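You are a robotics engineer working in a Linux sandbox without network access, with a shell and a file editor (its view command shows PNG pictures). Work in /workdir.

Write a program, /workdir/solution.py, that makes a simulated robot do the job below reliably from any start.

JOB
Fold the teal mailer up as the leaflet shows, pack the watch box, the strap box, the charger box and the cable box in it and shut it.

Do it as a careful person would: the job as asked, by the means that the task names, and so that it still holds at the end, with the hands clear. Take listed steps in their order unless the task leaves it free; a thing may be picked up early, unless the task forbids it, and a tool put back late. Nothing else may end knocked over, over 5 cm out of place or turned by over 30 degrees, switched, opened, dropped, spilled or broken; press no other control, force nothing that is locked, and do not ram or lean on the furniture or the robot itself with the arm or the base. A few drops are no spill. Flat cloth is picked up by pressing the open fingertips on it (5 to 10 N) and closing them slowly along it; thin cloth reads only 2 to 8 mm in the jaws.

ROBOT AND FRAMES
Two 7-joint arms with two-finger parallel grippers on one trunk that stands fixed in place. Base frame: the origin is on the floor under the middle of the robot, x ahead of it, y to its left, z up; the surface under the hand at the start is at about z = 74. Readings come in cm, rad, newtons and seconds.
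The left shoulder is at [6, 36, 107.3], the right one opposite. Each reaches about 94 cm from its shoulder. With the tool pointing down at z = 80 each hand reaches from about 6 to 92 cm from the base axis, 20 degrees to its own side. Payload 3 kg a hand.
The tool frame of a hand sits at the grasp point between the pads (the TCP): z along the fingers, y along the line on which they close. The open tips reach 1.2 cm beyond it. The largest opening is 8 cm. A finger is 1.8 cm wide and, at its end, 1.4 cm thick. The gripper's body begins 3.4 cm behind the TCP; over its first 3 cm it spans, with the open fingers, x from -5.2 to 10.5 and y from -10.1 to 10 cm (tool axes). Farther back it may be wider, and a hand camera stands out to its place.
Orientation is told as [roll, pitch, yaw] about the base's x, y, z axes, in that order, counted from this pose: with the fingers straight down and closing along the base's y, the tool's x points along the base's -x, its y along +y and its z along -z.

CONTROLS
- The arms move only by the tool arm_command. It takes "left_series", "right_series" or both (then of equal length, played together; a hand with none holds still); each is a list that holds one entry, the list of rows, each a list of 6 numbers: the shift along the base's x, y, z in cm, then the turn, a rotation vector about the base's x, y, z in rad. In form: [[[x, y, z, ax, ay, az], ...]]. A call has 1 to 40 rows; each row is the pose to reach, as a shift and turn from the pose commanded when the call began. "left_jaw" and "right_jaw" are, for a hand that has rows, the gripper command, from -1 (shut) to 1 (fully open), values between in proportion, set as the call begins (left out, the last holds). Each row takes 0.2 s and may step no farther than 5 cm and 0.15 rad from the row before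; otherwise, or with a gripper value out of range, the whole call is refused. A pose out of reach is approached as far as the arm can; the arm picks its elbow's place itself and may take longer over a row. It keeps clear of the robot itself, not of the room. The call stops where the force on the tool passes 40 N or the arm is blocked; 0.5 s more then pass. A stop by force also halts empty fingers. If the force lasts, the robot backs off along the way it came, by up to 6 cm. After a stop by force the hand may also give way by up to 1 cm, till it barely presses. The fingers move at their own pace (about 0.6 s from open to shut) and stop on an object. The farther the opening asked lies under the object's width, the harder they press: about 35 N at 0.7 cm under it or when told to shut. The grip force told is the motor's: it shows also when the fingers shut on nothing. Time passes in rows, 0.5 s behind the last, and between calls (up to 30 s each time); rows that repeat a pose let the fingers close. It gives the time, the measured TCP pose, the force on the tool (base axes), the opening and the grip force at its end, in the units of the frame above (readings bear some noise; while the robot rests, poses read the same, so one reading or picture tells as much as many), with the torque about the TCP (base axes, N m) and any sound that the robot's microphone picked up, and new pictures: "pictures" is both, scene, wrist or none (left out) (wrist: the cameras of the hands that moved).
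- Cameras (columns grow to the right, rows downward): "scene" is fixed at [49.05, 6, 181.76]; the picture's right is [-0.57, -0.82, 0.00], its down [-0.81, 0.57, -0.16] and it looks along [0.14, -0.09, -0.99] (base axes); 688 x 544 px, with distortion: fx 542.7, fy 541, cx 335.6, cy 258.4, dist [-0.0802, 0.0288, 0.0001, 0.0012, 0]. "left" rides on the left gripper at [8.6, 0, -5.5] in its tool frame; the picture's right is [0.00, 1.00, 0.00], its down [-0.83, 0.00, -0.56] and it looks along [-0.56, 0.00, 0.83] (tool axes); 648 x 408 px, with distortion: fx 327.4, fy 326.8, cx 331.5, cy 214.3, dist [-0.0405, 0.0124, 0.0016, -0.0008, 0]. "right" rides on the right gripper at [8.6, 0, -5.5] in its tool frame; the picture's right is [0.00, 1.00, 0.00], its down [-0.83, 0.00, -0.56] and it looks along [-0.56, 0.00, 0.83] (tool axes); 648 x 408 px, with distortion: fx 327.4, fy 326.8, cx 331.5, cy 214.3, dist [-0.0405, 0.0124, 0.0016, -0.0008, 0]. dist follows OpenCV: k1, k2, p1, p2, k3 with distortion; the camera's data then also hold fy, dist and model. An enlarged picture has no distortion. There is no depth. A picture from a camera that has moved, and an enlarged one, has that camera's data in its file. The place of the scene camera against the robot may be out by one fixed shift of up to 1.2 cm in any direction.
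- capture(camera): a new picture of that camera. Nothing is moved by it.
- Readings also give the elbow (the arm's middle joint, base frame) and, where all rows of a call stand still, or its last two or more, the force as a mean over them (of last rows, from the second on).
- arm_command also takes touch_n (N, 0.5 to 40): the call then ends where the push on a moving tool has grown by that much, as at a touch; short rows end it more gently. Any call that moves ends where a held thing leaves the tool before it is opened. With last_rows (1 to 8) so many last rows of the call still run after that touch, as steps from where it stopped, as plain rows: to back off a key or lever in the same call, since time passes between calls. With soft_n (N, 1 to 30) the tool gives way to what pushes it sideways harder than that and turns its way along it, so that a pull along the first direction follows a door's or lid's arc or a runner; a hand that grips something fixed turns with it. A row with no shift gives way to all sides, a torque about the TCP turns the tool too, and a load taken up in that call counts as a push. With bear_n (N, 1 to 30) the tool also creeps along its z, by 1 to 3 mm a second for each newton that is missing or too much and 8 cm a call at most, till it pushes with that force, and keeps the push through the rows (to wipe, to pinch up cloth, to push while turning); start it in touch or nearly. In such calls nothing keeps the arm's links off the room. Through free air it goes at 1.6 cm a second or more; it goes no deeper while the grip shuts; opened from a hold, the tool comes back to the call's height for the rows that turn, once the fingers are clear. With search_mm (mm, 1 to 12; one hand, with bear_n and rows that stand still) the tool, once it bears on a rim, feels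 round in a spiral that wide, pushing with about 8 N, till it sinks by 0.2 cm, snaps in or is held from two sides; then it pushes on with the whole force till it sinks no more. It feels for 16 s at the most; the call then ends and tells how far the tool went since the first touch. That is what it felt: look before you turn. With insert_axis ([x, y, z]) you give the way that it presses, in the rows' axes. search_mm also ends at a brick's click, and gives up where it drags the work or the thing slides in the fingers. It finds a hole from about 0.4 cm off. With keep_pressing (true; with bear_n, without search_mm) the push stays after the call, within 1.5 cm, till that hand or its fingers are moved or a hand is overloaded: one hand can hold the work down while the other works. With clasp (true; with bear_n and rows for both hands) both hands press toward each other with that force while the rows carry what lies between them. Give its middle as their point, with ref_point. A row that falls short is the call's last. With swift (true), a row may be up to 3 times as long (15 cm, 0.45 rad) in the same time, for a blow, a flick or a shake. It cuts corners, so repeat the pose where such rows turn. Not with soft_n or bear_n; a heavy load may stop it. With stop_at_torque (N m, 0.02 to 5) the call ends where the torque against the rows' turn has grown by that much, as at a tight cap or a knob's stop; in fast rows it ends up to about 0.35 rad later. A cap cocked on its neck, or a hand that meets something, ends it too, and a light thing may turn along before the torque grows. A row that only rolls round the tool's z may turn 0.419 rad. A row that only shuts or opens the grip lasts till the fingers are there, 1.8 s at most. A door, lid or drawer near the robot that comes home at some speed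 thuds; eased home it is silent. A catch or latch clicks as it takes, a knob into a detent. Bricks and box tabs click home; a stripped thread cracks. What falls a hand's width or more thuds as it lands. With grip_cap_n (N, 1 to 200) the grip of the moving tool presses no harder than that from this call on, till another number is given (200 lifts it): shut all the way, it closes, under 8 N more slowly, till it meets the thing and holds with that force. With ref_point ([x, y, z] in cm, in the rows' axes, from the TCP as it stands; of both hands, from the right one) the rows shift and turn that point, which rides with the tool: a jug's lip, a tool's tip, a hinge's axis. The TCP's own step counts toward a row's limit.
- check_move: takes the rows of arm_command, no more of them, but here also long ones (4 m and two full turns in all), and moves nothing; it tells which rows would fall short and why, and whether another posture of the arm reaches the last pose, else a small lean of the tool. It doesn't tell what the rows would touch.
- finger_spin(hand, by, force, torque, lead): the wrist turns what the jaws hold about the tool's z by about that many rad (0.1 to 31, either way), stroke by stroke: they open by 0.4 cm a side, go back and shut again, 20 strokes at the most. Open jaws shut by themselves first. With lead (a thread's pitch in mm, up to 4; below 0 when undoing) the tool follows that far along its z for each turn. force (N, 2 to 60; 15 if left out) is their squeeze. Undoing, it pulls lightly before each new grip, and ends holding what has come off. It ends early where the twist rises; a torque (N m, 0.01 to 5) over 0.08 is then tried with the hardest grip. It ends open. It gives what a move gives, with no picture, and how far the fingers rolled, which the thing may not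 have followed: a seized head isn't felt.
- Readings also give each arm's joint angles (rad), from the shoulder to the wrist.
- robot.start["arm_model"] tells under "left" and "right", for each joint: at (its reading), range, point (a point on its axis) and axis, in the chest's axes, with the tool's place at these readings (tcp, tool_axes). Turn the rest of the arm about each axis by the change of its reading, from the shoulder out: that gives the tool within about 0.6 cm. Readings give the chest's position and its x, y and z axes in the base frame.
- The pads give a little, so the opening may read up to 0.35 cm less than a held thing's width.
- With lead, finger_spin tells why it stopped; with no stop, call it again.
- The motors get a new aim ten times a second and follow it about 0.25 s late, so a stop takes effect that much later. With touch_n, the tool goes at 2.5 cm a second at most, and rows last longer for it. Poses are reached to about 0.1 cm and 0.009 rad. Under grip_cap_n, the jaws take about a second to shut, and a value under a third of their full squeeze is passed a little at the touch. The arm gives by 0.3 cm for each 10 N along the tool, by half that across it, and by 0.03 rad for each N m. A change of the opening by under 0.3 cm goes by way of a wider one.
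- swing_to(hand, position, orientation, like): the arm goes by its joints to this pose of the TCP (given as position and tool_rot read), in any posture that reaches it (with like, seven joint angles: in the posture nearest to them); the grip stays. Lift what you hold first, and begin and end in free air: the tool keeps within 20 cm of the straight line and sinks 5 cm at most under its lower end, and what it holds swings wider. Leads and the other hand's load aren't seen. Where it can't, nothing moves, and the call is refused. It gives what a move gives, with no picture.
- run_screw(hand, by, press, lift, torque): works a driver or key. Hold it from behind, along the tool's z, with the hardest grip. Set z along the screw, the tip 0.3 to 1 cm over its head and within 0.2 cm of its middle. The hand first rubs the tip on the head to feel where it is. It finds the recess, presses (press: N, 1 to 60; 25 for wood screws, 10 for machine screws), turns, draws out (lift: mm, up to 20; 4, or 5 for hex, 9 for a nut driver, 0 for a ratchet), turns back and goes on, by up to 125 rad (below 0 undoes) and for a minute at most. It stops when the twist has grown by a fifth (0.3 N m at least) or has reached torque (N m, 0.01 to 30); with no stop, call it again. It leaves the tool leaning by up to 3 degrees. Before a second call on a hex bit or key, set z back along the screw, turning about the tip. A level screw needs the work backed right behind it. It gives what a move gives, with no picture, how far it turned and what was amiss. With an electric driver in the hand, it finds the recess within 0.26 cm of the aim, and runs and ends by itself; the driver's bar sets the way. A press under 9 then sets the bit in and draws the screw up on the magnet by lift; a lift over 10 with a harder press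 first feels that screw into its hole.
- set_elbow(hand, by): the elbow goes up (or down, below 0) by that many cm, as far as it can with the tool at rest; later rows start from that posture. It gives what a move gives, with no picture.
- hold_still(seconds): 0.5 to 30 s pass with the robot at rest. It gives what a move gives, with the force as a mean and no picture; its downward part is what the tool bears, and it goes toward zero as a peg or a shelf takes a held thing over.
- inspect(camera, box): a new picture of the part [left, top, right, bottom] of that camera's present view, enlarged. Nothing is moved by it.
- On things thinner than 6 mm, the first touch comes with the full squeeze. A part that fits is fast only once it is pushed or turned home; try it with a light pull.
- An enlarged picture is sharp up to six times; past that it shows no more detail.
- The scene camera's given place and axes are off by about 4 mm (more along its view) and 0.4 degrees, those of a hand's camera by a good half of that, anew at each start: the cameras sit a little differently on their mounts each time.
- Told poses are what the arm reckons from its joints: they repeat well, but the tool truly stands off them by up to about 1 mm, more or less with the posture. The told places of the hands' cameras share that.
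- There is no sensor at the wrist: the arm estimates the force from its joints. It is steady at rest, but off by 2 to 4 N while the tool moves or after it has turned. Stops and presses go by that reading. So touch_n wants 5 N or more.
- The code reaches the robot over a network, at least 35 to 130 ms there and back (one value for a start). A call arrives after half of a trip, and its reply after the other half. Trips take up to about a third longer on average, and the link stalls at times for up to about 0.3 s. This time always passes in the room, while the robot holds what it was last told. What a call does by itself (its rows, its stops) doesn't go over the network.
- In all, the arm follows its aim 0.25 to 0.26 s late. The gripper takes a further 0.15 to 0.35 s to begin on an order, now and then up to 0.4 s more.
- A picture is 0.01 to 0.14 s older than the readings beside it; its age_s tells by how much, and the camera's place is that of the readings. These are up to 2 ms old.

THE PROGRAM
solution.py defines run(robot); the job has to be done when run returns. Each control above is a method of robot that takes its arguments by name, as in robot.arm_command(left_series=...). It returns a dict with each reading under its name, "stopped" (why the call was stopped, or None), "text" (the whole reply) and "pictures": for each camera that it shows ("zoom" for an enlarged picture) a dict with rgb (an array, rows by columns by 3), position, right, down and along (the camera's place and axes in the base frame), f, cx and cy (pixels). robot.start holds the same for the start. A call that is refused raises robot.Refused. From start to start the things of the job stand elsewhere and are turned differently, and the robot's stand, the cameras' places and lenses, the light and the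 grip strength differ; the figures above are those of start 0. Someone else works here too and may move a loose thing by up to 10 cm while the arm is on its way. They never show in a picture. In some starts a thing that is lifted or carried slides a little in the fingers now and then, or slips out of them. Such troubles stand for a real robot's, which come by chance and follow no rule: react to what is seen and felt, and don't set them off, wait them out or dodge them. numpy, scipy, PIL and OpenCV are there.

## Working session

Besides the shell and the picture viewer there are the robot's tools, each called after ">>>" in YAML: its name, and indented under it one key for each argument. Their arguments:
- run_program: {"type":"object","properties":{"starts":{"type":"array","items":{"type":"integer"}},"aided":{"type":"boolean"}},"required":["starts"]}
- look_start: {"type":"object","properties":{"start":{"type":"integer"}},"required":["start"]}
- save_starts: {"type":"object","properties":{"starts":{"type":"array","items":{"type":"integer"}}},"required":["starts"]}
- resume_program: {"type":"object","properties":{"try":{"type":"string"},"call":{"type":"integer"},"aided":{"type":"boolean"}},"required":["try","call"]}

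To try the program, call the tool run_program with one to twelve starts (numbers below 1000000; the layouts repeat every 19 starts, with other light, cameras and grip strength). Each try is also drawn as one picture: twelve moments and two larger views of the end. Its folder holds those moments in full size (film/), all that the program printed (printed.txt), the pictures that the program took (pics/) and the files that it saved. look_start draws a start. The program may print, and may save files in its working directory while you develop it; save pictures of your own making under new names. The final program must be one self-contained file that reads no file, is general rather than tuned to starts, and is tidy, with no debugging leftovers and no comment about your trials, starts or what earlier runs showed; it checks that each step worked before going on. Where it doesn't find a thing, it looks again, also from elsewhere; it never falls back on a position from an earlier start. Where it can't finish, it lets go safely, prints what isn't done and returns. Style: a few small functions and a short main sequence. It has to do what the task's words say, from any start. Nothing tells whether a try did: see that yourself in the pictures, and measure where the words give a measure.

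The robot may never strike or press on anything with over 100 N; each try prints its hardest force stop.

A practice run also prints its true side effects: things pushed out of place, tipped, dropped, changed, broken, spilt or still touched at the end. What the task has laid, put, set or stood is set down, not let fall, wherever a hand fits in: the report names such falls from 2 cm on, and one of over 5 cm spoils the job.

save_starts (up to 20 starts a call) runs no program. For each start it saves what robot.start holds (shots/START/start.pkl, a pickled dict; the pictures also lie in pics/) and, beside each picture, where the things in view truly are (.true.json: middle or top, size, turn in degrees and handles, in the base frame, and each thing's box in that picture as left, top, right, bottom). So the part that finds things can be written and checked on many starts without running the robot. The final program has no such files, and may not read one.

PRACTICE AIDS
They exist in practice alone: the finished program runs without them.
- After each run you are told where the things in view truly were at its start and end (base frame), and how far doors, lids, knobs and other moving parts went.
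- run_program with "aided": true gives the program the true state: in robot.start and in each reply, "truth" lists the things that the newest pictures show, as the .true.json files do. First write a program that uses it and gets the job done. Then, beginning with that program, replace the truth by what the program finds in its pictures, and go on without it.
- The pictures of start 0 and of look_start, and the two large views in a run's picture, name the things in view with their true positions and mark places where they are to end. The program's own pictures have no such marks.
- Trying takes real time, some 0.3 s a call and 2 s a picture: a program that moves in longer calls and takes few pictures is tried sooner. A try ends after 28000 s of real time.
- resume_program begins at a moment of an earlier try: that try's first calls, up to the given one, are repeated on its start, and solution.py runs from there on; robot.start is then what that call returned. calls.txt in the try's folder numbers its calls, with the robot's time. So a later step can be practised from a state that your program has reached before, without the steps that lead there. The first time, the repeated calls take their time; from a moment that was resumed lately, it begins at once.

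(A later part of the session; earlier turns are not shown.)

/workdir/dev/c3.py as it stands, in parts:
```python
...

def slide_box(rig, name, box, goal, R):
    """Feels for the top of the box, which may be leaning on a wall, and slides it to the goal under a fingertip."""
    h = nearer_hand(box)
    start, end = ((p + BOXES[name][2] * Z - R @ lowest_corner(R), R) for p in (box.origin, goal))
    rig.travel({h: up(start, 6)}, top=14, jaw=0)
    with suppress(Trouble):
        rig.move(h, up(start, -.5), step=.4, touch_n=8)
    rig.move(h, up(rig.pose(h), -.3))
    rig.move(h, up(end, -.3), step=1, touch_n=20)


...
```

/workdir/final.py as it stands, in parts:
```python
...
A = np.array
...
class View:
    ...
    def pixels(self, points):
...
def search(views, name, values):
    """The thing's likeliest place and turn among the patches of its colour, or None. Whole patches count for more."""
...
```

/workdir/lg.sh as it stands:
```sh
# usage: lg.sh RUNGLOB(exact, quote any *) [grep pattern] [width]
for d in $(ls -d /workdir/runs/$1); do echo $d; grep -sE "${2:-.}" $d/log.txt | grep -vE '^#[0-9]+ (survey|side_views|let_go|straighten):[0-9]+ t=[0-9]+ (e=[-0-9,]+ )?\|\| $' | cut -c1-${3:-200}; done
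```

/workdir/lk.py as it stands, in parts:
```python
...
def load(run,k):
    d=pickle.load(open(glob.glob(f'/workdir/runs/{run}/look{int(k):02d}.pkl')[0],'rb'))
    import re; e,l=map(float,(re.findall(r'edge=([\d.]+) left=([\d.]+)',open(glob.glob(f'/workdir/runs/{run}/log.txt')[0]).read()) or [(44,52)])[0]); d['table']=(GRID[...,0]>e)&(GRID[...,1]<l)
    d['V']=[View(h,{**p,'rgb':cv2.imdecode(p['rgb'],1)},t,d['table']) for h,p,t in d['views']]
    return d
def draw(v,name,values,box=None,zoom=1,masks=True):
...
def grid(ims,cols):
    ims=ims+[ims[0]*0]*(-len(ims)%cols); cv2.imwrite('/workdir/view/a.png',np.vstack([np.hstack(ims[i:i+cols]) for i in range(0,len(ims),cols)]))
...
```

```bash
cd /workdir
grep -E "slide_box|DROP|PRINT|@@ box|_c:|set_down.*\|\| .+|make_room.*\|\| .+|STOP" runs/069_start216/log.txt | sed -E 's/t=[0-9]+ //; s/STOP:stopped in row ([0-9]+) \([a-z]+ hand\): the force on the tool (changed|passed its limit at [0-9]+)[^|]*/STOP r\1 \2 /; s/slide_box/sl/; s/ box / /' | cut -c1-150 | head -120
```

```text
@@ watch box (71.5,37.7,166.8) err=(0.21,0.09,-0.2)
@@ box2 watch (71.5,38.0,162.5) err=(0.19,0.36,-4.5)
@@ DROP watch 11.5
#289 _c:1279 L p=[-2.19,11.39,10.0] F=[0,1,1] w=4.83 || watch=(56.7,11.6,z8.7,-86,tilt11) Rtop=89 
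#290 _c:1280 L p=[-2.08,11.51,9.99] F=[0,1,1] w=7.99 || watch=(55.9,12.4,z4.2,-90,tilt46) 
@@ PRINT pack: test drop
@@ watch box (57.5,11.6,114.5) err=(1.64,-0.81,24.5)
@@ watch box (57.6,11.6,114.2) err=(1.72,-0.81,24.2)
#295 sl:580 L p=[-0.97,10.99,9.15] F=[0,0,2] || 
#296 sl:582 L p=[-0.62,11.87,8.47] F=[1,0,0] STOP r4 passed its limit at 40 || teal=(58.7,-0.9,z0.1,2) watch=(56.0,12.7,z3.8,-88,tilt38) 
#297 sl:583 L p=[-0.58,11.87,8.3] F=[0,0,3] || 
#298 sl:584 L p=[-5.32,24.08,2.91] F=[-3,-2,0] || watch=(55.8,13.6,z0.9,-88) RfE=90 
@@ PRINT pack: the watch had to be slid to a better place first
@@ watch box (55.8,13.3,92.2) err=(-0.02,-0.31,0.2)
@@ watch box (55.9,13.4,92.2) err=(0.08,-0.17,0.2)
#304 sl:580 L p=[-2.39,13.88,9.13] F=[-2,0,-1] || 
#305 sl:582 L p=[-2.32,13.91,3.28] F=[0,0,-1] STOP r17 changed || Rin=90 
#306 sl:583 L p=[-2.33,13.91,3.26] F=[0,0,6] || 
#307 sl:584 L p=[-5.18,22.86,3.26] F=[2,-3,8] || watch=(52.6,22.4,z0.9,-89) 
@@ PRINT pack: the watch had to be slid to a better place first
@@ watch box (52.6,22.5,91.6) err=(-0.04,0.04,0.6)
@@ watch box (52.7,22.6,91.3) err=(0.07,0.07,0.3)
@@ box6 watch (52.7,22.6,90.9) err=(0.06,0.10,-0.1)
@@ DROP watch 7
#319 _c:1279 L p=[-2.29,7.0,10.04] F=[-1,0,0] w=4.72 || watch=(56.4,5.7,z8.8,-88,tilt11) 
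#320 _c:1280 L p=[-2.28,7.01,10.05] F=[-1,0,0] w=7.99 || watch=(56.7,5.2,z4.7,-88,tilt49) 
@@ PRINT pack: test drop
@@ watch box (58.6,6.9,70.9) err=(1.89,1.72,-21.1)
@@ watch box (58.6,6.9,70.9) err=(1.89,1.72,-21.1)
#325 sl:580 L p=[0.33,7.95,9.3] F=[1,-2,9] || teal=(58.6,-1.2,z0.2,2,tilt1) watch=(56.3,3.7,z4.2,-88,tilt39) 
#326 sl:582 L p=[0.38,7.81,9.08] F=[1,0,1] STOP r3 changed || watch=(56.4,3.4,z4.0,-88,tilt37) 
#327 sl:583 L p=[0.28,7.81,9.07] F=[1,-1,5] || 
#328 sl:584 L p=[1.11,0.13,3.42] F=[-2,3,8] || watch=(56.5,2.1,z1.2,-88) RbE=90 Rout=90 
@@ watch box (56.5,2.3,90.1) err=(0.02,0.24,-1.9)
#333 sl:580 L p=[-1.95,3.48,9.06] F=[0,-1,-2] || 
#334 sl:582 L p=[-1.93,3.43,3.42] F=[2,1,1] STOP r17 changed || 
#335 sl:583 L p=[-1.94,3.43,3.42] F=[0,0,7] || 
#336 sl:584 L p=[-1.85,3.39,3.51] F=[0,0,0] w=0.57 STOP r1 passed its limit at 40 || 
@@ PRINT put_right: a move was stopped (stopped in row 1 (left hand): the force on the tool passed its limit at 40 N (the readings are from after the 
@@ watch box (56.6,2.3,90.5) err=(-0.03,0.20,-1.5)
#341 sl:580 L p=[-1.91,3.49,8.99] F=[-1,2,2] || 
#342 sl:582 L p=[-1.96,3.52,3.42] F=[0,-1,0] STOP r17 changed || 
#343 sl:583 L p=[-1.96,3.52,3.42] F=[-2,0,5] || 
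#344 sl:584 L p=[-1.5,3.04,3.43] F=[0,-1,0] STOP r2 passed its limit at 40 || watch=(56.8,1.9,z1.2,-88) 
@@ PRINT put_right: a move was stopped (stopped in row 2 (left hand): the force on the tool passed its limit at 40 N (the readings are from after the 
@@ watch box (56.8,2.1,90.8) err=(-0.02,0.19,-1.2)
#349 sl:580 L p=[-1.94,3.4,8.97] F=[1,-1,-1] || 
#350 sl:582 L p=[-1.86,3.36,3.43] F=[0,1,1] STOP r17 changed || 
#351 sl:583 L p=[-1.87,3.38,3.42] F=[-2,0,6] || 
#352 sl:584 L p=[-1.24,2.42,3.42] F=[-1,0,1] STOP r3 passed its limit at 40 || teal=(59.5,-1.9,z0.1,2) watch=(57.4,1.3,z1.2,-88) 
@@ PRINT put_right: a move was stopped (stopped in row 3 (left hand): the force on the tool passed its limit at 40 N (the readings are from after the 
@@ watch box (57.4,1.5,90.6) err=(0.03,0.17,-1.4)
@@ strap box (62.0,29.6,104.0) err=(0.34,0.14,-1.0)
@@ box12 strap (61.9,29.5,104.5) err=(0.20,-0.04,-0.5)
@@ DROP strap 14.7
#363 _c:1279 L p=[-2.26,14.64,10.03] F=[-1,-1,2] w=2.67 || strap=(56.9,12.8,z8.9,-88,tilt10) 
#364 _c:1280 L p=[-2.25,14.65,10.04] F=[-2,-1,2] w=7.99 || strap=(57.3,12.8,z0.8,-88) 
@@ PRINT pack: test drop
@@ strap box (56.6,12.1,91.4) err=(-0.70,-0.65,-0.6)
@@ strap box (57.6,12.8,92.3) err=(0.26,-0.03,0.3)
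#369 sl:580 L p=[-1.44,14.11,9.02] F=[-1,1,2] || 
#370 sl:582 L p=[-1.47,14.08,3.07] F=[-1,0,-1] STOP r17 changed || 
#371 sl:583 L p=[-1.46,14.07,3.06] F=[-3,0,6] || 
#372 sl:584 L p=[-1.11,21.9,3.04] F=[-1,-2,7] || strap=(57.4,20.7,z0.8,-88) 
@@ PRINT pack: the strap had to be slid to a better place first
@@ strap box (56.5,20.9,91.9) err=(-0.77,0.17,-0.1)
@@ strap box (57.5,20.8,91.7) err=(0.24,0.13,-0.3)
@@ box15 strap (57.5,20.7,92.0) err=(0.16,-0.04,-0.0)
@@ DROP strap 7.5
#383 _c:1279 L p=[-2.22,7.49,9.92] F=[1,1,-1] w=2.67 || strap=(57.2,5.6,z8.8,-88,tilt10) 
#384 _c:1280 L p=[-2.2,7.51,9.92] F=[1,1,-1] w=7.97 || strap=(57.5,5.1,z5.8,-88,tilt39) 
@@ PRINT pack: test drop
@@ strap box (58.7,3.7,63.1) err=(1.21,-1.43,-28.9)
@@ strap box (58.7,3.7,63.1) err=(1.21,-1.43,-28.9)
#389 sl:580 L p=[-0.54,5.65,8.8] F=[3,0,1] || 
#390 sl:582 L p=[-0.51,5.55,8.07] F=[-1,0,2] STOP r4 changed || 
#391 sl:583 L p=[-0.53,5.56,8.06] F=[-2,-1,8] || 
#392 sl:584 L p=[1.08,0.37,5.38] F=[0,1,-1] STOP r8 changed || strap=(57.5,3.2,z5.1,-90,tilt28) 
@@ PRINT put_right: a move was stopped (stopped in row 8 (left hand): the force on the tool changed by as much as was asked; the commanded pose now li
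@@ strap box (58.3,2.1,75.2) err=(0.78,-1.12,-14.8)
#397 sl:580 L p=[-0.99,4.03,8.76] F=[-1,-1,0] || 
#398 sl:582 L p=[-0.97,3.98,7.51] F=[0,-1,0] STOP r5 changed || 
#399 sl:583 L p=[-0.96,3.97,7.5] F=[-2,0,6] || 
#400 sl:584 L p=[1.08,-0.12,5.01] F=[-3,3,8] || strap=(58.6,0.9,z2.9,-88,tilt1) 
@@ strap box (58.6,1.1,91.3) err=(0.02,0.16,-0.7)
#405 sl:580 L p=[-0.64,2.81,8.83] F=[2,1,1] || 
#406 sl:582 L p=[-0.66,2.87,5.02] F=[-2,-1,1] STOP r12 changed || 
#407 sl:583 L p=[-0.65,2.87,5.01] F=[-3,-1,6] || 
#408 sl:584 L p=[0.44,1.05,4.99] F=[-4,5,10] || teal=(60.1,-2.7,z0.1,2) watch=(58.1,0.3,z1.2,-87) strap=(60.3,-1.6,z2.9,-88) 
@@ strap box (60.3,-1.4,92.2) err=(-0.04,0.23,0.2)
#414 make_room:700 R p=[-3.43,0.02,3.32] F=[0,1,2] STOP r8 changed || 
@@ PRINT make_room: a move was stopped (stopped in row 8 (right hand): the force on the tool changed by as much as was asked; the commanded pose now l
@@ strap box (60.5,-1.3,92.5) err=(-0.03,0.15,0.5)
#420 make_room:700 R p=[-3.34,0.07,3.34] F=[0,1,-1] STOP r8 changed || teal=(60.5,-2.6,z0.1,2) strap=(60.6,-1.5,z2.9,-88) 
@@ PRINT make_room: a move was stopped (stopped in row 8 (right hand): the force on the tool changed by as much as was asked; the commanded pose now l
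@@ strap box (60.6,-1.4,92.7) err=(0.04,0.15,0.7)
#426 make_room:700 R p=[-3.59,-0.08,3.32] F=[1,-1,0] STOP r8 changed || 
@@ PRINT make_room: a move was stopped (stopped in row 8 (right hand): the force on the tool changed by as much as was asked; the commanded pose now l
@@ strap box (60.7,-1.3,91.9) err=(0.01,0.23,-0.1)
#432 make_room:700 R p=[-3.08,0.02,3.32] F=[-2,-1,5] STOP r8 passed its limit at 40 || teal=(60.9,-2.4,z0.1,2) watch=(58.9,0.5,z1.2,-87) strap=(61.0,-
@@ PRINT make_room: a move was stopped (stopped in row 8 (right hand): the force on the tool passed its limit at 40 N (the readings are from after the
@@ strap box (61.0,-1.2,92.1) err=(0.02,0.18,0.1)
@@ charger box (54.2,-35.4,80.5) err=(0.03,-0.12,-0.5)
@@ box24 charger (54.1,-35.4,80.0) err=(-0.06,-0.07,-1.0)
@@ DROP charger -10
#443 _c:1279 R p=[-2.38,-10.14,9.98] F=[-2,-1,-3] w=4.51 || charger=(58.9,-12.6,z8.7,-178) 
#444 _c:1280 R p=[-2.38,-10.16,9.98] F=[-1,0,-2] w=7.99 || charger=(59.0,-17.0,z0.9,-175,tilt180) 
@@ PRINT pack: test drop
@@ charger box (58.9,-17.0,4.5) err=(-0.07,-0.02,-0.5)
@@ charger box (59.0,-17.1,3.7) err=(0.04,-0.14,-1.3)
@@ watch box NONE
#449 sl:580 R p=[-2.31,-13.99,9.21] F=[-1,3,-3] || 
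#450 sl:582 R p=[-2.26,-14.05,3.19] F=[0,0,2] STOP r17 changed || 
#451 sl:583 R p=[-2.25,-14.05,3.17] F=[-3,0,8] || 
#452 sl:584 R p=[-6.82,-22.98,3.19] F=[2,5,5] || charger=(54.8,-26.1,z0.9,-175,tilt180) 
@@ PRINT pack: the charger had to be slid to a better place first
@@ charger box (54.6,-26.0,5.6) err=(-0.05,0.11,0.6)
@@ charger box (54.8,-26.1,4.1) err=(0.07,-0.04,-0.9)
@@ box27 charger (54.7,-26.2,4.6) err=(-0.03,-0.08,-0.4)
@@ DROP charger -7.5
```

```bash
cd /workdir; grep -E "slide_box|DROP|PRINT|@@ box|_c:|set_down.*\|\| .+|make_room.*\|\| .+|STOP|pack:.*\|\| .+" runs/069_start216/log.txt | sed -n '/DROP charger box -7.5/,$p' | sed -E 's/t=[0-9]+ //; s/STOP:stopped in row ([0-9]+) \([a-z]+ hand\): the force on the tool (changed|passed its limit at [0-9]+)[^|]*/STOP r\1 \2 /; s/slide_box/sl/; s/ box / /; s/a move was stopped.*/stopped/' | cut -c1-160 | head -60
```

```text
@@ DROP charger -7.5
#463 _c:1279 R p=[-2.36,-7.57,9.97] F=[1,0,-2] w=4.51 || charger=(58.8,-10.1,z8.8,-178,tilt180) 
#464 _c:1280 R p=[-2.36,-7.58,9.98] F=[1,1,0] w=7.99 || charger=(58.8,-8.7,z2.6,-178,tilt90) 
@@ PRINT pack: test drop
@@ charger box NONE
@@ charger box NONE
@@ charger box NONE
@@ charger box (94.3,-16.6,2.3) err=(35.51,-7.86,0.3)
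@@ charger box (91.6,-52.3,40.5) err=(32.75,-43.64,38.5)
@@ watch box NONE
#478 sl:580 R p=[29.32,-50.04,9.52] F=[1,5,-3] || 
#479 sl:582 R p=[29.29,-49.98,2.99] F=[0,1,-2] || 
#480 sl:583 R p=[29.31,-49.97,2.73] F=[0,0,-1] || 
#481 sl:584 R p=[17.1,-36.65,3.25] F=[1,2,0] || 
@@ PRINT pack: the charger had to be slid to a better place first
@@ charger box NONE
@@ charger box NONE
@@ charger box NONE
@@ charger box (94.1,-17.4,68.2) err=(35.32,-8.70,-23.8)
@@ charger box NONE
@@ charger box NONE
@@ charger box NONE
@@ charger box (94.4,-17.1,74.1) err=(35.64,-8.41,-17.9)
@@ PRINT pack: the charger is out of reach
@@ charger box NONE
@@ charger box NONE
@@ charger box NONE
@@ charger box (94.1,-17.4,68.9) err=(35.29,-8.67,-23.1)
@@ charger box (93.7,0.5,13.9) err=(34.95,9.24,11.9)
@@ PRINT pack: the charger is out of reach
@@ charger box NONE
@@ charger box NONE
@@ charger box NONE
@@ charger box (94.1,-17.4,68.1) err=(35.31,-8.66,-23.9)
@@ charger box (94.7,-16.9,78.6) err=(35.91,-8.16,-13.4)
@@ PRINT pack: the charger is out of reach
@@ charger box NONE
@@ charger box NONE
@@ charger box NONE
@@ charger box (94.2,-16.8,80.1) err=(35.36,-8.13,-11.9)
@@ charger box (94.4,-16.9,81.0) err=(35.63,-8.20,-11.0)
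@@ PRINT pack: the charger is out of reach
@@ charger box NONE
@@ charger box NONE
@@ charger box NONE
@@ charger box (93.9,-16.9,72.4) err=(35.05,-8.24,-19.6)
@@ PRINT FAILED pack charger did not work
@@ cable box (62.6,-31.6,1.6) err=(-0.03,-0.06,1.6)
@@ box34 cable (62.5,-31.6,0.2) err=(-0.09,-0.07,0.2)
@@ DROP cable -12
#559 _c:1279 R p=[-2.44,-12.09,9.98] F=[-1,0,-2] w=4.51 || cable=(59.0,-14.6,z8.8,-178) 
#560 _c:1280 R p=[-2.45,-12.1,9.99] F=[0,0,-1] w=7.99 || cable=(59.0,-14.6,z0.8,-178) 
@@ PRINT pack: test drop
@@ cable box (58.9,-14.4,2.3) err=(-0.15,0.18,0.3)
@@ cable box (59.0,-14.4,2.5) err=(-0.01,0.24,0.5)
@@ watch box NONE
@@ charger box NONE
#565 sl:580 R p=[-2.31,-11.22,8.97] F=[-1,5,-4] || 
#566 sl:582 R p=[-2.2,-11.24,2.99] F=[0,-2,1] STOP r17 changed || 
#567 sl:583 R p=[-2.2,-11.23,2.99] F=[1,-1,7] || 
```

```bash
cd /workdir; grep -E "slide_box|DROP|PRINT|@@ box|_c:|set_down.*\|\| .+|make_room.*\|\| .+|STOP|pack:.*\|\| .+" runs/069_start216/log.txt | sed -n '/DROP cable box -6.6/,$p' | sed -E 's/t=[0-9]+ //; s/STOP:stopped in row ([0-9]+) \([a-z]+ hand\): the force on the tool (changed|passed its limit at [0-9]+)[^|]*/STOP r\1 \2 /; s/slide_box/sl/; s/ box / /; s/a move was stopped.*/stopped/' | cut -c1-150 | head -22; grep "@@ look" runs/069_start216/log.txt | awk '{printf "%s%s ",$2,$3}'; python3 - <<'E'
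from lk import *
import re
L=[l for l in open('runs/069_start216/log.txt') if l.startswith('@@ look')]
k=[int(re.search(r'look(\d+)',l)[1]) for l in L if int(re.search(r'#(\d+)',l)[1])>464][0]
d=load('069_start216',k)
ims=[]
for v in d['V']:
    c,r,_=v.pixels(A([59.,-3,77])); im=cv2.getRectSubPix(v.picture['rgb'][:,:,::-1].copy(),(160,130),(float(c),float(r)))
    ims.append(cv2.resize(im,(400,325),interpolation=cv2.INTER_CUBIC)); ims.append(cv2.resize(draw(v,'charger box',None,(46,72,-19,13),2),(400,325)))
grid(ims,4)
E
```

```text
@@ DROP cable -6.6
#579 _c:1279 R p=[-2.4,-6.73,9.97] F=[0,0,0] w=4.51 || cable=(58.9,-9.2,z8.8,-179) 
#580 _c:1280 R p=[-2.41,-6.74,9.97] F=[0,0,0] w=7.99 || cable=(58.8,-8.7,z5.7,-178) 
@@ PRINT pack: test drop
@@ cable box (62.2,-12.5,0.9) err=(3.40,-3.76,-1.1)
@@ cable box (62.3,-12.7,178.8) err=(3.55,-4.00,-3.2)
@@ watch box NONE
@@ charger box NONE
#585 sl:580 R p=[1.14,-9.66,8.94] F=[0,5,-1] || 
#586 sl:582 R p=[1.11,-9.63,7.28] F=[0,-2,0] STOP r6 changed || 
#587 sl:583 R p=[1.11,-9.62,7.26] F=[-2,-2,6] || 
#588 sl:584 R p=[1.13,-23.48,2.68] F=[1,1,-1] || teal=(60.1,-2.0,z0.1,6) watch=(58.8,-3.6,z1.2,-84) strap=(62.8,-3.7,z2.3,-103,tilt24) charger=(58.4,-
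@@ PRINT pack: the cable had to be slid to a better place first
@@ cable box (59.1,-2.4,6.5) err=(1.59,-1.30,-2.5)
@@ cable box (59.1,-2.4,6.5) err=(1.59,-1.30,-2.5)
#594 sl:580 R p=[-1.06,-0.26,8.81] F=[0,-4,0] || 
#595 sl:582 R p=[-1.04,-0.32,4.9] F=[1,0,1] STOP r12 changed || 
#596 sl:583 R p=[-1.03,-0.31,4.89] F=[-1,0,7] || 
#597 sl:584 R p=[-1.11,-0.86,4.95] F=[0,1,2] STOP r3 changed || cable=(57.6,-2.2,z2.9,8,tilt180) 
@@ PRINT put_right: stopped
@@ cable box (58.9,-1.2,4.0) err=(1.30,1.03,-4.0)
#602 sl:580 R p=[-1.1,1.09,8.83] F=[1,0,-1] || 
look1#282 look3#294 look4#303 look5#312 look7#324 look8#332 look9#340 look10#348 look11#356 look13#368 look14#376 look16#388 look17#396 look18#404 look19#412 look20#418 look21#424 look22#430 look23#436 look25#448 look26#456 look28#468 look29#486 look30#507 look31#519 look32#531 look33#543 look35#564 look36#572 look38#584 look39#593 look40#601 look41#609 look42#617 look43#625 look44#641 
```

View /workdir/view/a.png

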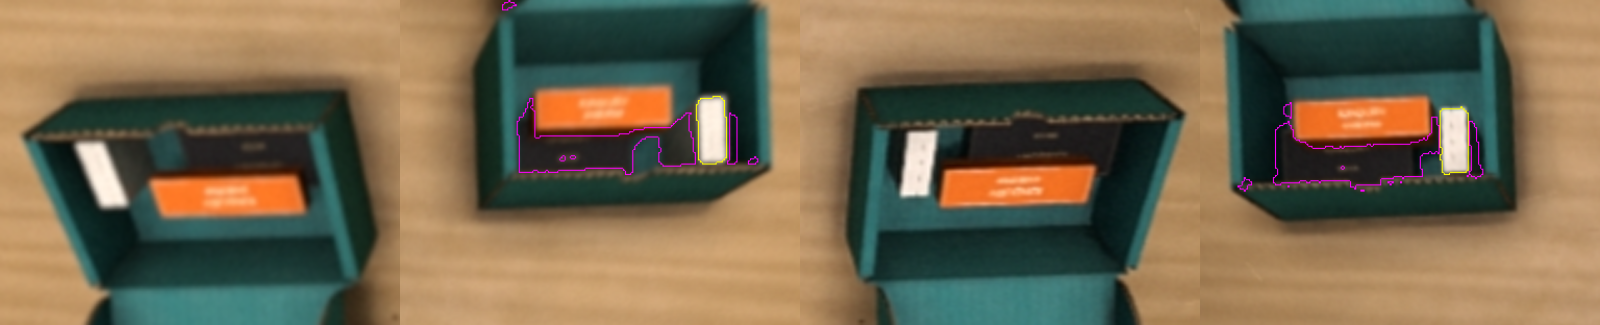

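```bash
cd /workdir && ls && ls dev && wc -l dev/c1.py dev/c2.py dev/c3.py && cat mk.sh
```

```text
__pycache__
dev
final.py
lg.sh
lk.py
mk.sh
mont.py
pics
runs
shots
solution.py
start0
tools.py
view
c1.py
c2.py
c3.py
carry.py
check.py
dbg.py
drops.txt
e1.py
e2.py
e3.py
earopt.py
geo.py
good_065.py
good_067.py
handpic.py
kin.py
lay.py
lib0.py
lib1.py
m.py
mkres.py
res.py
shuts.py
sides.py
st.py
st_046.py
st_051.py
vt.py
  305 dev/c1.py
  220 dev/c2.py
  653 dev/c3.py
 1178 total
cd /workdir; cat dev/c1.py dev/c2.py dev/c3.py > final.py
if [ "$1" = final ]; then cp final.py solution.py; else cat final.py dev/dbg.py $1 > solution.py; fi; python3 -m py_compile solution.py
```

```bash
cd /workdir && cat dev/c1.py
```

```text
"""Folds a roll-end mailer, packs four small boxes in it and shuts it.

Lengths are in cm and angles in degrees. The mailer's frame lies on the table under the
middle of its base, with x toward the lid and y to the left.
"""
import re
from contextlib import suppress

import cv2
import numpy as np
from scipy import ndimage
from scipy.spatial.transform import Rotation as Rot

A = np.array
X, Y, Z = np.eye(3)
DOWN = np.diag([-1., 1., -1.])
SIDE = {'left': 1, 'right': -1}
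OTHER = {'left': 'right', 'right': 'left'}
TABLE, TIP = 74., 1.22
HX, HY, WALL, CARD, MID = 5.65, 9.3, 5.8, .28, .14
BOXES = {'watch box': (10, 4.8, 1.8), 'strap box': (10, 2.8, 1.6),
         'charger box': (4.6, 4.6, 1.8), 'cable box': (3.4, 4.6, 1.6)}


class Trouble(Exception):
    """A step that did not go as planned."""


# ---------------------------------------------------------------- geometry

def sind(a):
    return np.sin(np.radians(a))


def cosd(a):
    return np.cos(np.radians(a))


def wrap(a, period=360):
    return (a + period / 2) % period - period / 2


def arc(a, b, n=6):
    return np.linspace(a, b, n)


def turn(axis, angle):
    return cv2.Rodrigues(np.radians(angle) * A(axis, float) / (np.linalg.norm(axis) or 1))[0]


def hand(yaw=0, x=0, y=0):
    """The tool turned by yaw, its wrist then leaning by x and y degrees toward +x and +y."""
    return turn([-y, x, 0], np.hypot(x, y)) @ turn(Z, yaw) @ DOWN


class Frame:
    """A place and a turn on the table."""

    def __init__(self, x, y, yaw):
        self.values = A([x, y, yaw], float)
        self.origin, self.yaw, self.R = A([x, y, TABLE]), yaw, turn(Z, yaw)

    def point(self, p):
        return self.origin + A(p, float) @ self.R.T

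    def local(self, p):
        return (p - self.origin) @ self.R

    def pose(self, p, R, tool_point=(0, 0, 0)):
        """The tool's pose that brings tool_point to p, with the tool's axes R."""
        return self.point(A(p, float) - R @ A(tool_point, float)), self.R @ R


def dotted(corners):
    """A closed outline as a row of points."""
    corners = A(corners, float)
    return np.vstack([np.linspace(a, b, int(np.linalg.norm(b - a) / .6) + 1, endpoint=False)
                      for a, b in zip(corners, np.roll(corners, -1, 0))])


def die_cut():
    """Each panel's parent, the way it leads from its crease, and its outline, which begins on the crease."""
    def both(half):
        return half + [(x, -y) for x, y in half[::-1]]

    def across(half, s):
        return [(x, s * y) for y, x in both(half)]

    panels = {'base': (None, X, both([(-HX, HY), (HX, HY)])),
              'front': ('base', -X, both([(-HX, 9), (-11.45, 9), (-11.45, 1.1), (-10.5, .55)])),
              'back': ('base', X, both([(HX, 9), (11.45, 9)])),
              'lid': ('back', X, both([(11.45, 8.2), (22.35, 8.2)])),
              'flap': ('lid', X, both([(22.35, 7.73), (25.6, 7.73), (26.95, 7.1), (27.58, 5.7)]))}
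    ear = [(5.95, 9), (11.25, 9), (11.05, 11.8), (9.65, 14.22), (5.95, 14.22)]
    wing = [(11.7, 8.2), (12.6, 10.1), (14.2, 11.8), (16.3, 13.08), (20.05, 13.08), (21.7, 8.2)]
    for h, s in SIDE.items():
        panels[h + ' front ear'] = 'front', s * Y, [(-x, s * y) for x, y in ear]
        panels[h + ' back ear'] = 'back', s * Y, [(x, s * y) for x, y in ear]
        panels[h + ' wing'] = 'lid', s * Y, [(x, s * y) for x, y in wing]
        panels[h + ' wall'] = 'base', s * Y, across([(HY, 5.78), (15.1, 5.78)], s)
        panels[h + ' rim'] = h + ' wall', s * Y, across([(15.1, 5.35), (15.8, 5.35)], s)
        panels[h + ' lining'] = h + ' rim', s * Y, across([(15.8, 5.35), (21.38, 5.08)], s)
    return {name: (parent, np.cross(way, Z), dotted([(x, y, MID) for x, y in corners]))
            for name, (parent, way, corners) in panels.items()}


PANELS = die_cut()


def mailer_faces(folds, eye):
    """The outline of each panel, with its thickness, as the eye sees it."""
    tilt = turn(Y, folds.get('tilt', 0))
    moves, faces = {None: (tilt, HX * (X - tilt @ X))}, []
    for name, (parent, axis, rim) in PANELS.items():
        (R, t), S = moves[parent], turn(axis, folds.get(name, 0) + (name == 'back') * folds.get('tilt', 0))
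        R, t = moves[name] = R @ S, t + R @ (rim[0] - S @ rim[0])
        face = rim @ R.T + t
        outward = np.cross(np.roll(face, -1, 0) - face, R[:, 2])
        outward *= np.sign(outward[0] @ (face[0] - face.mean(0)))
        hidden = -np.sign(((eye - face) * outward).sum(1, keepdims=True))
        faces.append(face + MID * R[:, 2] * np.sign((eye - face[0]) @ R[:, 2]) * hidden)
    return faces


def box_faces(size, floor=0):
    """The outlines of a box's top and sides."""
    top = A([(1, 1, 2), (1, -1, 2), (-1, -1, 2), (-1, 1, 2)]) * size / 2 + floor * Z
    foot = top - size[2] * Z
    return [dotted(top)] + [dotted([top[i - 1], top[i], foot[i], foot[i - 1]]) for i in range(4)]


# ---------------------------------------------------------------- vision

SCALE, CORNER = 6, A([28., -66.])
GRID = np.stack([*(np.indices((84 * SCALE, 132 * SCALE)) / SCALE + CORNER[:, None, None]),
                 np.full((84 * SCALE, 132 * SCALE), TABLE)], -1)


def cell(points):
    """Row and column in the map of the table."""
    return (points[..., :2] - CORNER) * SCALE


def paint(outlines):
    mask = np.zeros(GRID.shape[:2], np.uint8)
    for points in outlines:
        cv2.fillPoly(mask, [np.int32(cell(points)[:, ::-1].clip(-2000, 2000) * 16)], 1, shift=4)
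    return mask > 0


def morph(field, how, size):
    disc = cv2.getStructuringElement(cv2.MORPH_ELLIPSE, (int(size * SCALE) | 1,) * 2)
    return cv2.morphologyEx(np.uint8(field), how, disc).astype(field.dtype)


def blur(field, size):
    return cv2.GaussianBlur(np.float32(field), (0, 0), size)


def depth_in(mask):
    """How far each cell lies inside the mask."""
    return np.maximum(cv2.distanceTransform(np.uint8(mask), cv2.DIST_L2, 5) - .5, 0) / SCALE


def sample(field, points, outside=0):
    return ndimage.map_coordinates(field, cell(points).T, order=1, cval=outside)


def patches(mask, least, most):
    """The connected parts of the mask that have a fitting area."""
    count, labels, stats, _ = cv2.connectedComponentsWithStats(np.uint8(mask))
    return [labels == i for i in range(1, count) if least < stats[i, cv2.CC_STAT_AREA] / SCALE ** 2 < most]


class View:
    """A hand camera's picture, laid out as a map of the table and sorted by colour against the wood."""

    def __init__(self, h, picture, fingertips, table):
        self.h, self.eye, self.picture, self.table = h, A(picture['position']), picture, table
        self.axes = A([picture['right'], picture['down'], picture['along']]).T
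        column, row, ahead = self.pixels(GRID)
        height, width = picture['rgb'].shape[:2]
        last_row = min(height - 2, self.pixels(fingertips)[1] - 6)
        self.seen = ahead & (column > 1) & (column < width - 2) & (row > 1) & (row < last_row)
        rgb = cv2.remap(blur(picture['rgb'], .7), column, row, cv2.INTER_LINEAR)
        r, g, b = np.log(rgb + 4).transpose(2, 0, 1)
        shades = A([r - g, b - g, g])
        wood = self.seen & (r - g > .05) & (r - g < .4) & (b - g < -.15)
        wood &= g >= np.median(g[wood])
        self.red, self.blue, self.light = shades - np.median(shades[:, wood], 1)[:, None, None]
        self.masks = {}

    def pixels(self, points):
        p, d = self.picture, (points - self.eye) @ self.axes
        x, y = (np.clip(d[..., i] / np.maximum(d[..., 2], 1), -2, 2) for i in (0, 1))
        k1, k2, p1, p2, k3 = p.get('dist', np.zeros(5))
        r2 = x * x + y * y
        gain = 1 + k1 * r2 + k2 * r2 ** 2 + k3 * r2 ** 3
        x, y = x * gain + 2 * p1 * x * y + p2 * (r2 + 2 * x * x), y * gain + p1 * (r2 + 2 * y * y) + 2 * p2 * x * y
        return np.float32(p['cx'] + p['f'] * x), np.float32(p['cy'] + p.get('fy', p['f']) * y), d[..., 2] > 1

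    def shadow(self, points, values):
        """Where the points show on the map, given the errors of the camera's mount."""
        mount = A([values.get((self.h, i), 0) for i in range(6)])
        rays = ((points - self.eye) @ self.axes - mount[:3]) @ turn(mount[3:], np.linalg.norm(mount[3:])) @ self.axes.T
        return self.eye + rays * (TABLE - self.eye[2]) / np.minimum(rays[:, 2:], -1)

    def white(self, grey):
        """The grey cells that are as bright as the wood nearby, in the shade too, and stand out from any wide grey ground."""
        wood = (abs(self.red) < .14) & (self.blue < .12) & (self.blue > -.3) & self.seen & self.table
        shade = np.minimum(blur(wood * self.light, 3 * SCALE) / (blur(wood, 3 * SCALE) + .02), 0)
        tone = np.uint8(grey * self.seen * np.clip(100 * (self.light + 1), 0, 255))
        ground = morph(np.where(self.seen, morph(tone, cv2.MORPH_CLOSE, 1.5), 255), cv2.MORPH_OPEN, 7)
        return (self.light - shade > -.07) & (tone > ground + 15.)

    def sort(self, name):
        """The cells that show the thing, and those that surely do not."""
        if name not in self.masks:
            red, blue, light = self.red, self.blue, self.light
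            grey = (abs(red + .17) < .17) & (blue > .15)
            if name == 'mailer':
                thing = morph(morph((red < -.36) & (blue < .6) & self.seen, cv2.MORPH_OPEN, .5), cv2.MORPH_CLOSE, .8)
                unsure = morph(grey & ~thing, cv2.MORPH_OPEN, .5)
            else:
                black = morph(grey & (light < -.9) | (abs(red) < .2) & (light < -1.7), cv2.MORPH_DILATE, 1) & (light < -.85)
                thing = self.white(grey) if name == 'charger box' else {
                    'watch box': black, 'strap box': (red > .08) & (red - .4 * blue > .27), 'cable box': (red < -.3) & (blue > .48)}[name]
                thing = morph(morph(thing & self.seen & self.table, cv2.MORPH_OPEN, .5), cv2.MORPH_CLOSE, 1.5)
                thing, unsure = ndimage.binary_fill_holes(thing), black | ~self.table
            self.masks[name] = thing, self.seen & ~thing & ~unsure
        return self.masks[name]


def outlines(view, name, values):
    """The thing's faces as the view would show them."""
    M = Frame(values['x'], values['y'], values['yaw'])
    faces = mailer_faces(values, M.local(view.eye)) if name == 'mailer' else box_faces(BOXES[name], values['floor'])
    if name == 'charger box':  # only its top is white; in the shade its sides look like the wood
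        faces = faces[:1]
    return np.split(view.shadow(M.point(np.vstack(faces)), values), np.cumsum([len(f) for f in faces])[:-1])


def agreement(views, name, values):
    """The area in which the thing would lie on its colour, less that in which it would not."""
    pairs = [(paint(outlines(v, name, values)), *v.sort(name)) for v in views]
    return sum((model & thing).sum() - (model & rest).sum() for model, thing, rest in pairs) / SCALE ** 2


def fit(views, name, values, free):
    """Fits the values named in free (each with its spread) to the thing's edges.

    Returns all values and the share of the edges in view that miss the picture's.
    """
    fields = [depth_in(v.sort(name)[1]) - depth_in(v.sort(name)[0]) for v in views]
    start, spread = A([values.get(k, 0.) for k in free]), A(list(free.values()))

    def moved(steps):
        return {**values, **dict(zip(free, start + steps * spread))}

    def misses(steps):
        return np.concatenate([sample(field, np.vstack(outlines(v, name, moved(steps)))[rim]) for v, field, rim in zip(views, fields, rims)])

    steps, unit = np.zeros(len(free)), np.eye(len(free))
    for tolerance in (1.5, .7, .3, .15):
        rims = []
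        for v in views:
            faces = outlines(v, name, moved(steps))
            inside = depth_in(morph(paint(faces), cv2.MORPH_CLOSE, .8 if name == 'mailer' else 0))
            rims.append(sample(inside + ~v.seen, np.vstack(faces), 1) < .2)
        for _ in range(3):
            off = misses(steps)
            slopes = A([misses(steps + d) - off for d in .01 * unit]) / .01
            weighted = slopes / (1 + (off / tolerance) ** 2)
            change = np.linalg.solve(weighted @ slopes.T + .25 * unit, weighted @ off + .25 * steps)
            steps -= change / max(1, abs(change).max())
    off = abs(misses(steps))
    return moved(steps), (off > .45).sum() / (off > 0).sum() if (off > 0).sum() > 15 else 1


def search(views, name, values):
    """The thing's likeliest place and turn among the patches of its colour, or None. Whole patches count for more."""
    area = 1000 if name == 'mailer' else BOXES[name][0] * BOXES[name][1]
    guesses = [(0, None)]
    for v in views:
        thing, rest = v.sort(name)
        for patch in patches(thing, .15 * area if name == 'mailer' else .25 * area, 2.2 * area):
            if rest[morph(patch, cv2.MORPH_DILATE, 4) & ~patch & v.seen].mean() > .4:
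                x, y, _ = GRID[patch].mean(0)
                weight = 1 if name == 'mailer' or v.seen[morph(patch, cv2.MORPH_DILATE, .5)].all() else .5
                for yaw in range(0, 360 if name == 'mailer' else 180, 10):
                    guess = {**values, 'x': x, 'y': y, 'yaw': yaw}
                    dx, dy, _ = GRID[paint(outlines(v, name, guess))].mean(0) - [x, y, 0]
                    guess.update(x=x - dx, y=y - dy)
                    guesses.append((weight * agreement(views, name, guess), guess))
    return max(guesses, key=lambda pair: pair[0])[1]


def table_end(view, axis, low, high, band):
    """Where, between low and high along the axis, the brightness of the table's wood ends."""
    across = GRID[..., 1 - axis]
    wood = view.seen & (view.red > -.12) & (view.red < .3) & (view.blue < .15) & (across > band[0]) & (across < band[1])
    tone = np.ma.median(np.ma.array(view.light - 3 * view.red, mask=~wood), 1 - axis)
    places = CORNER[axis] + np.arange(len(tone)) / SCALE
    jump = (tone[6:] - tone[:-6]).filled(0) * (1, -1)[axis]
    return places[3:-3][np.argmax(jump * (places[3:-3] > low) * (places[3:-3] < high))]
```

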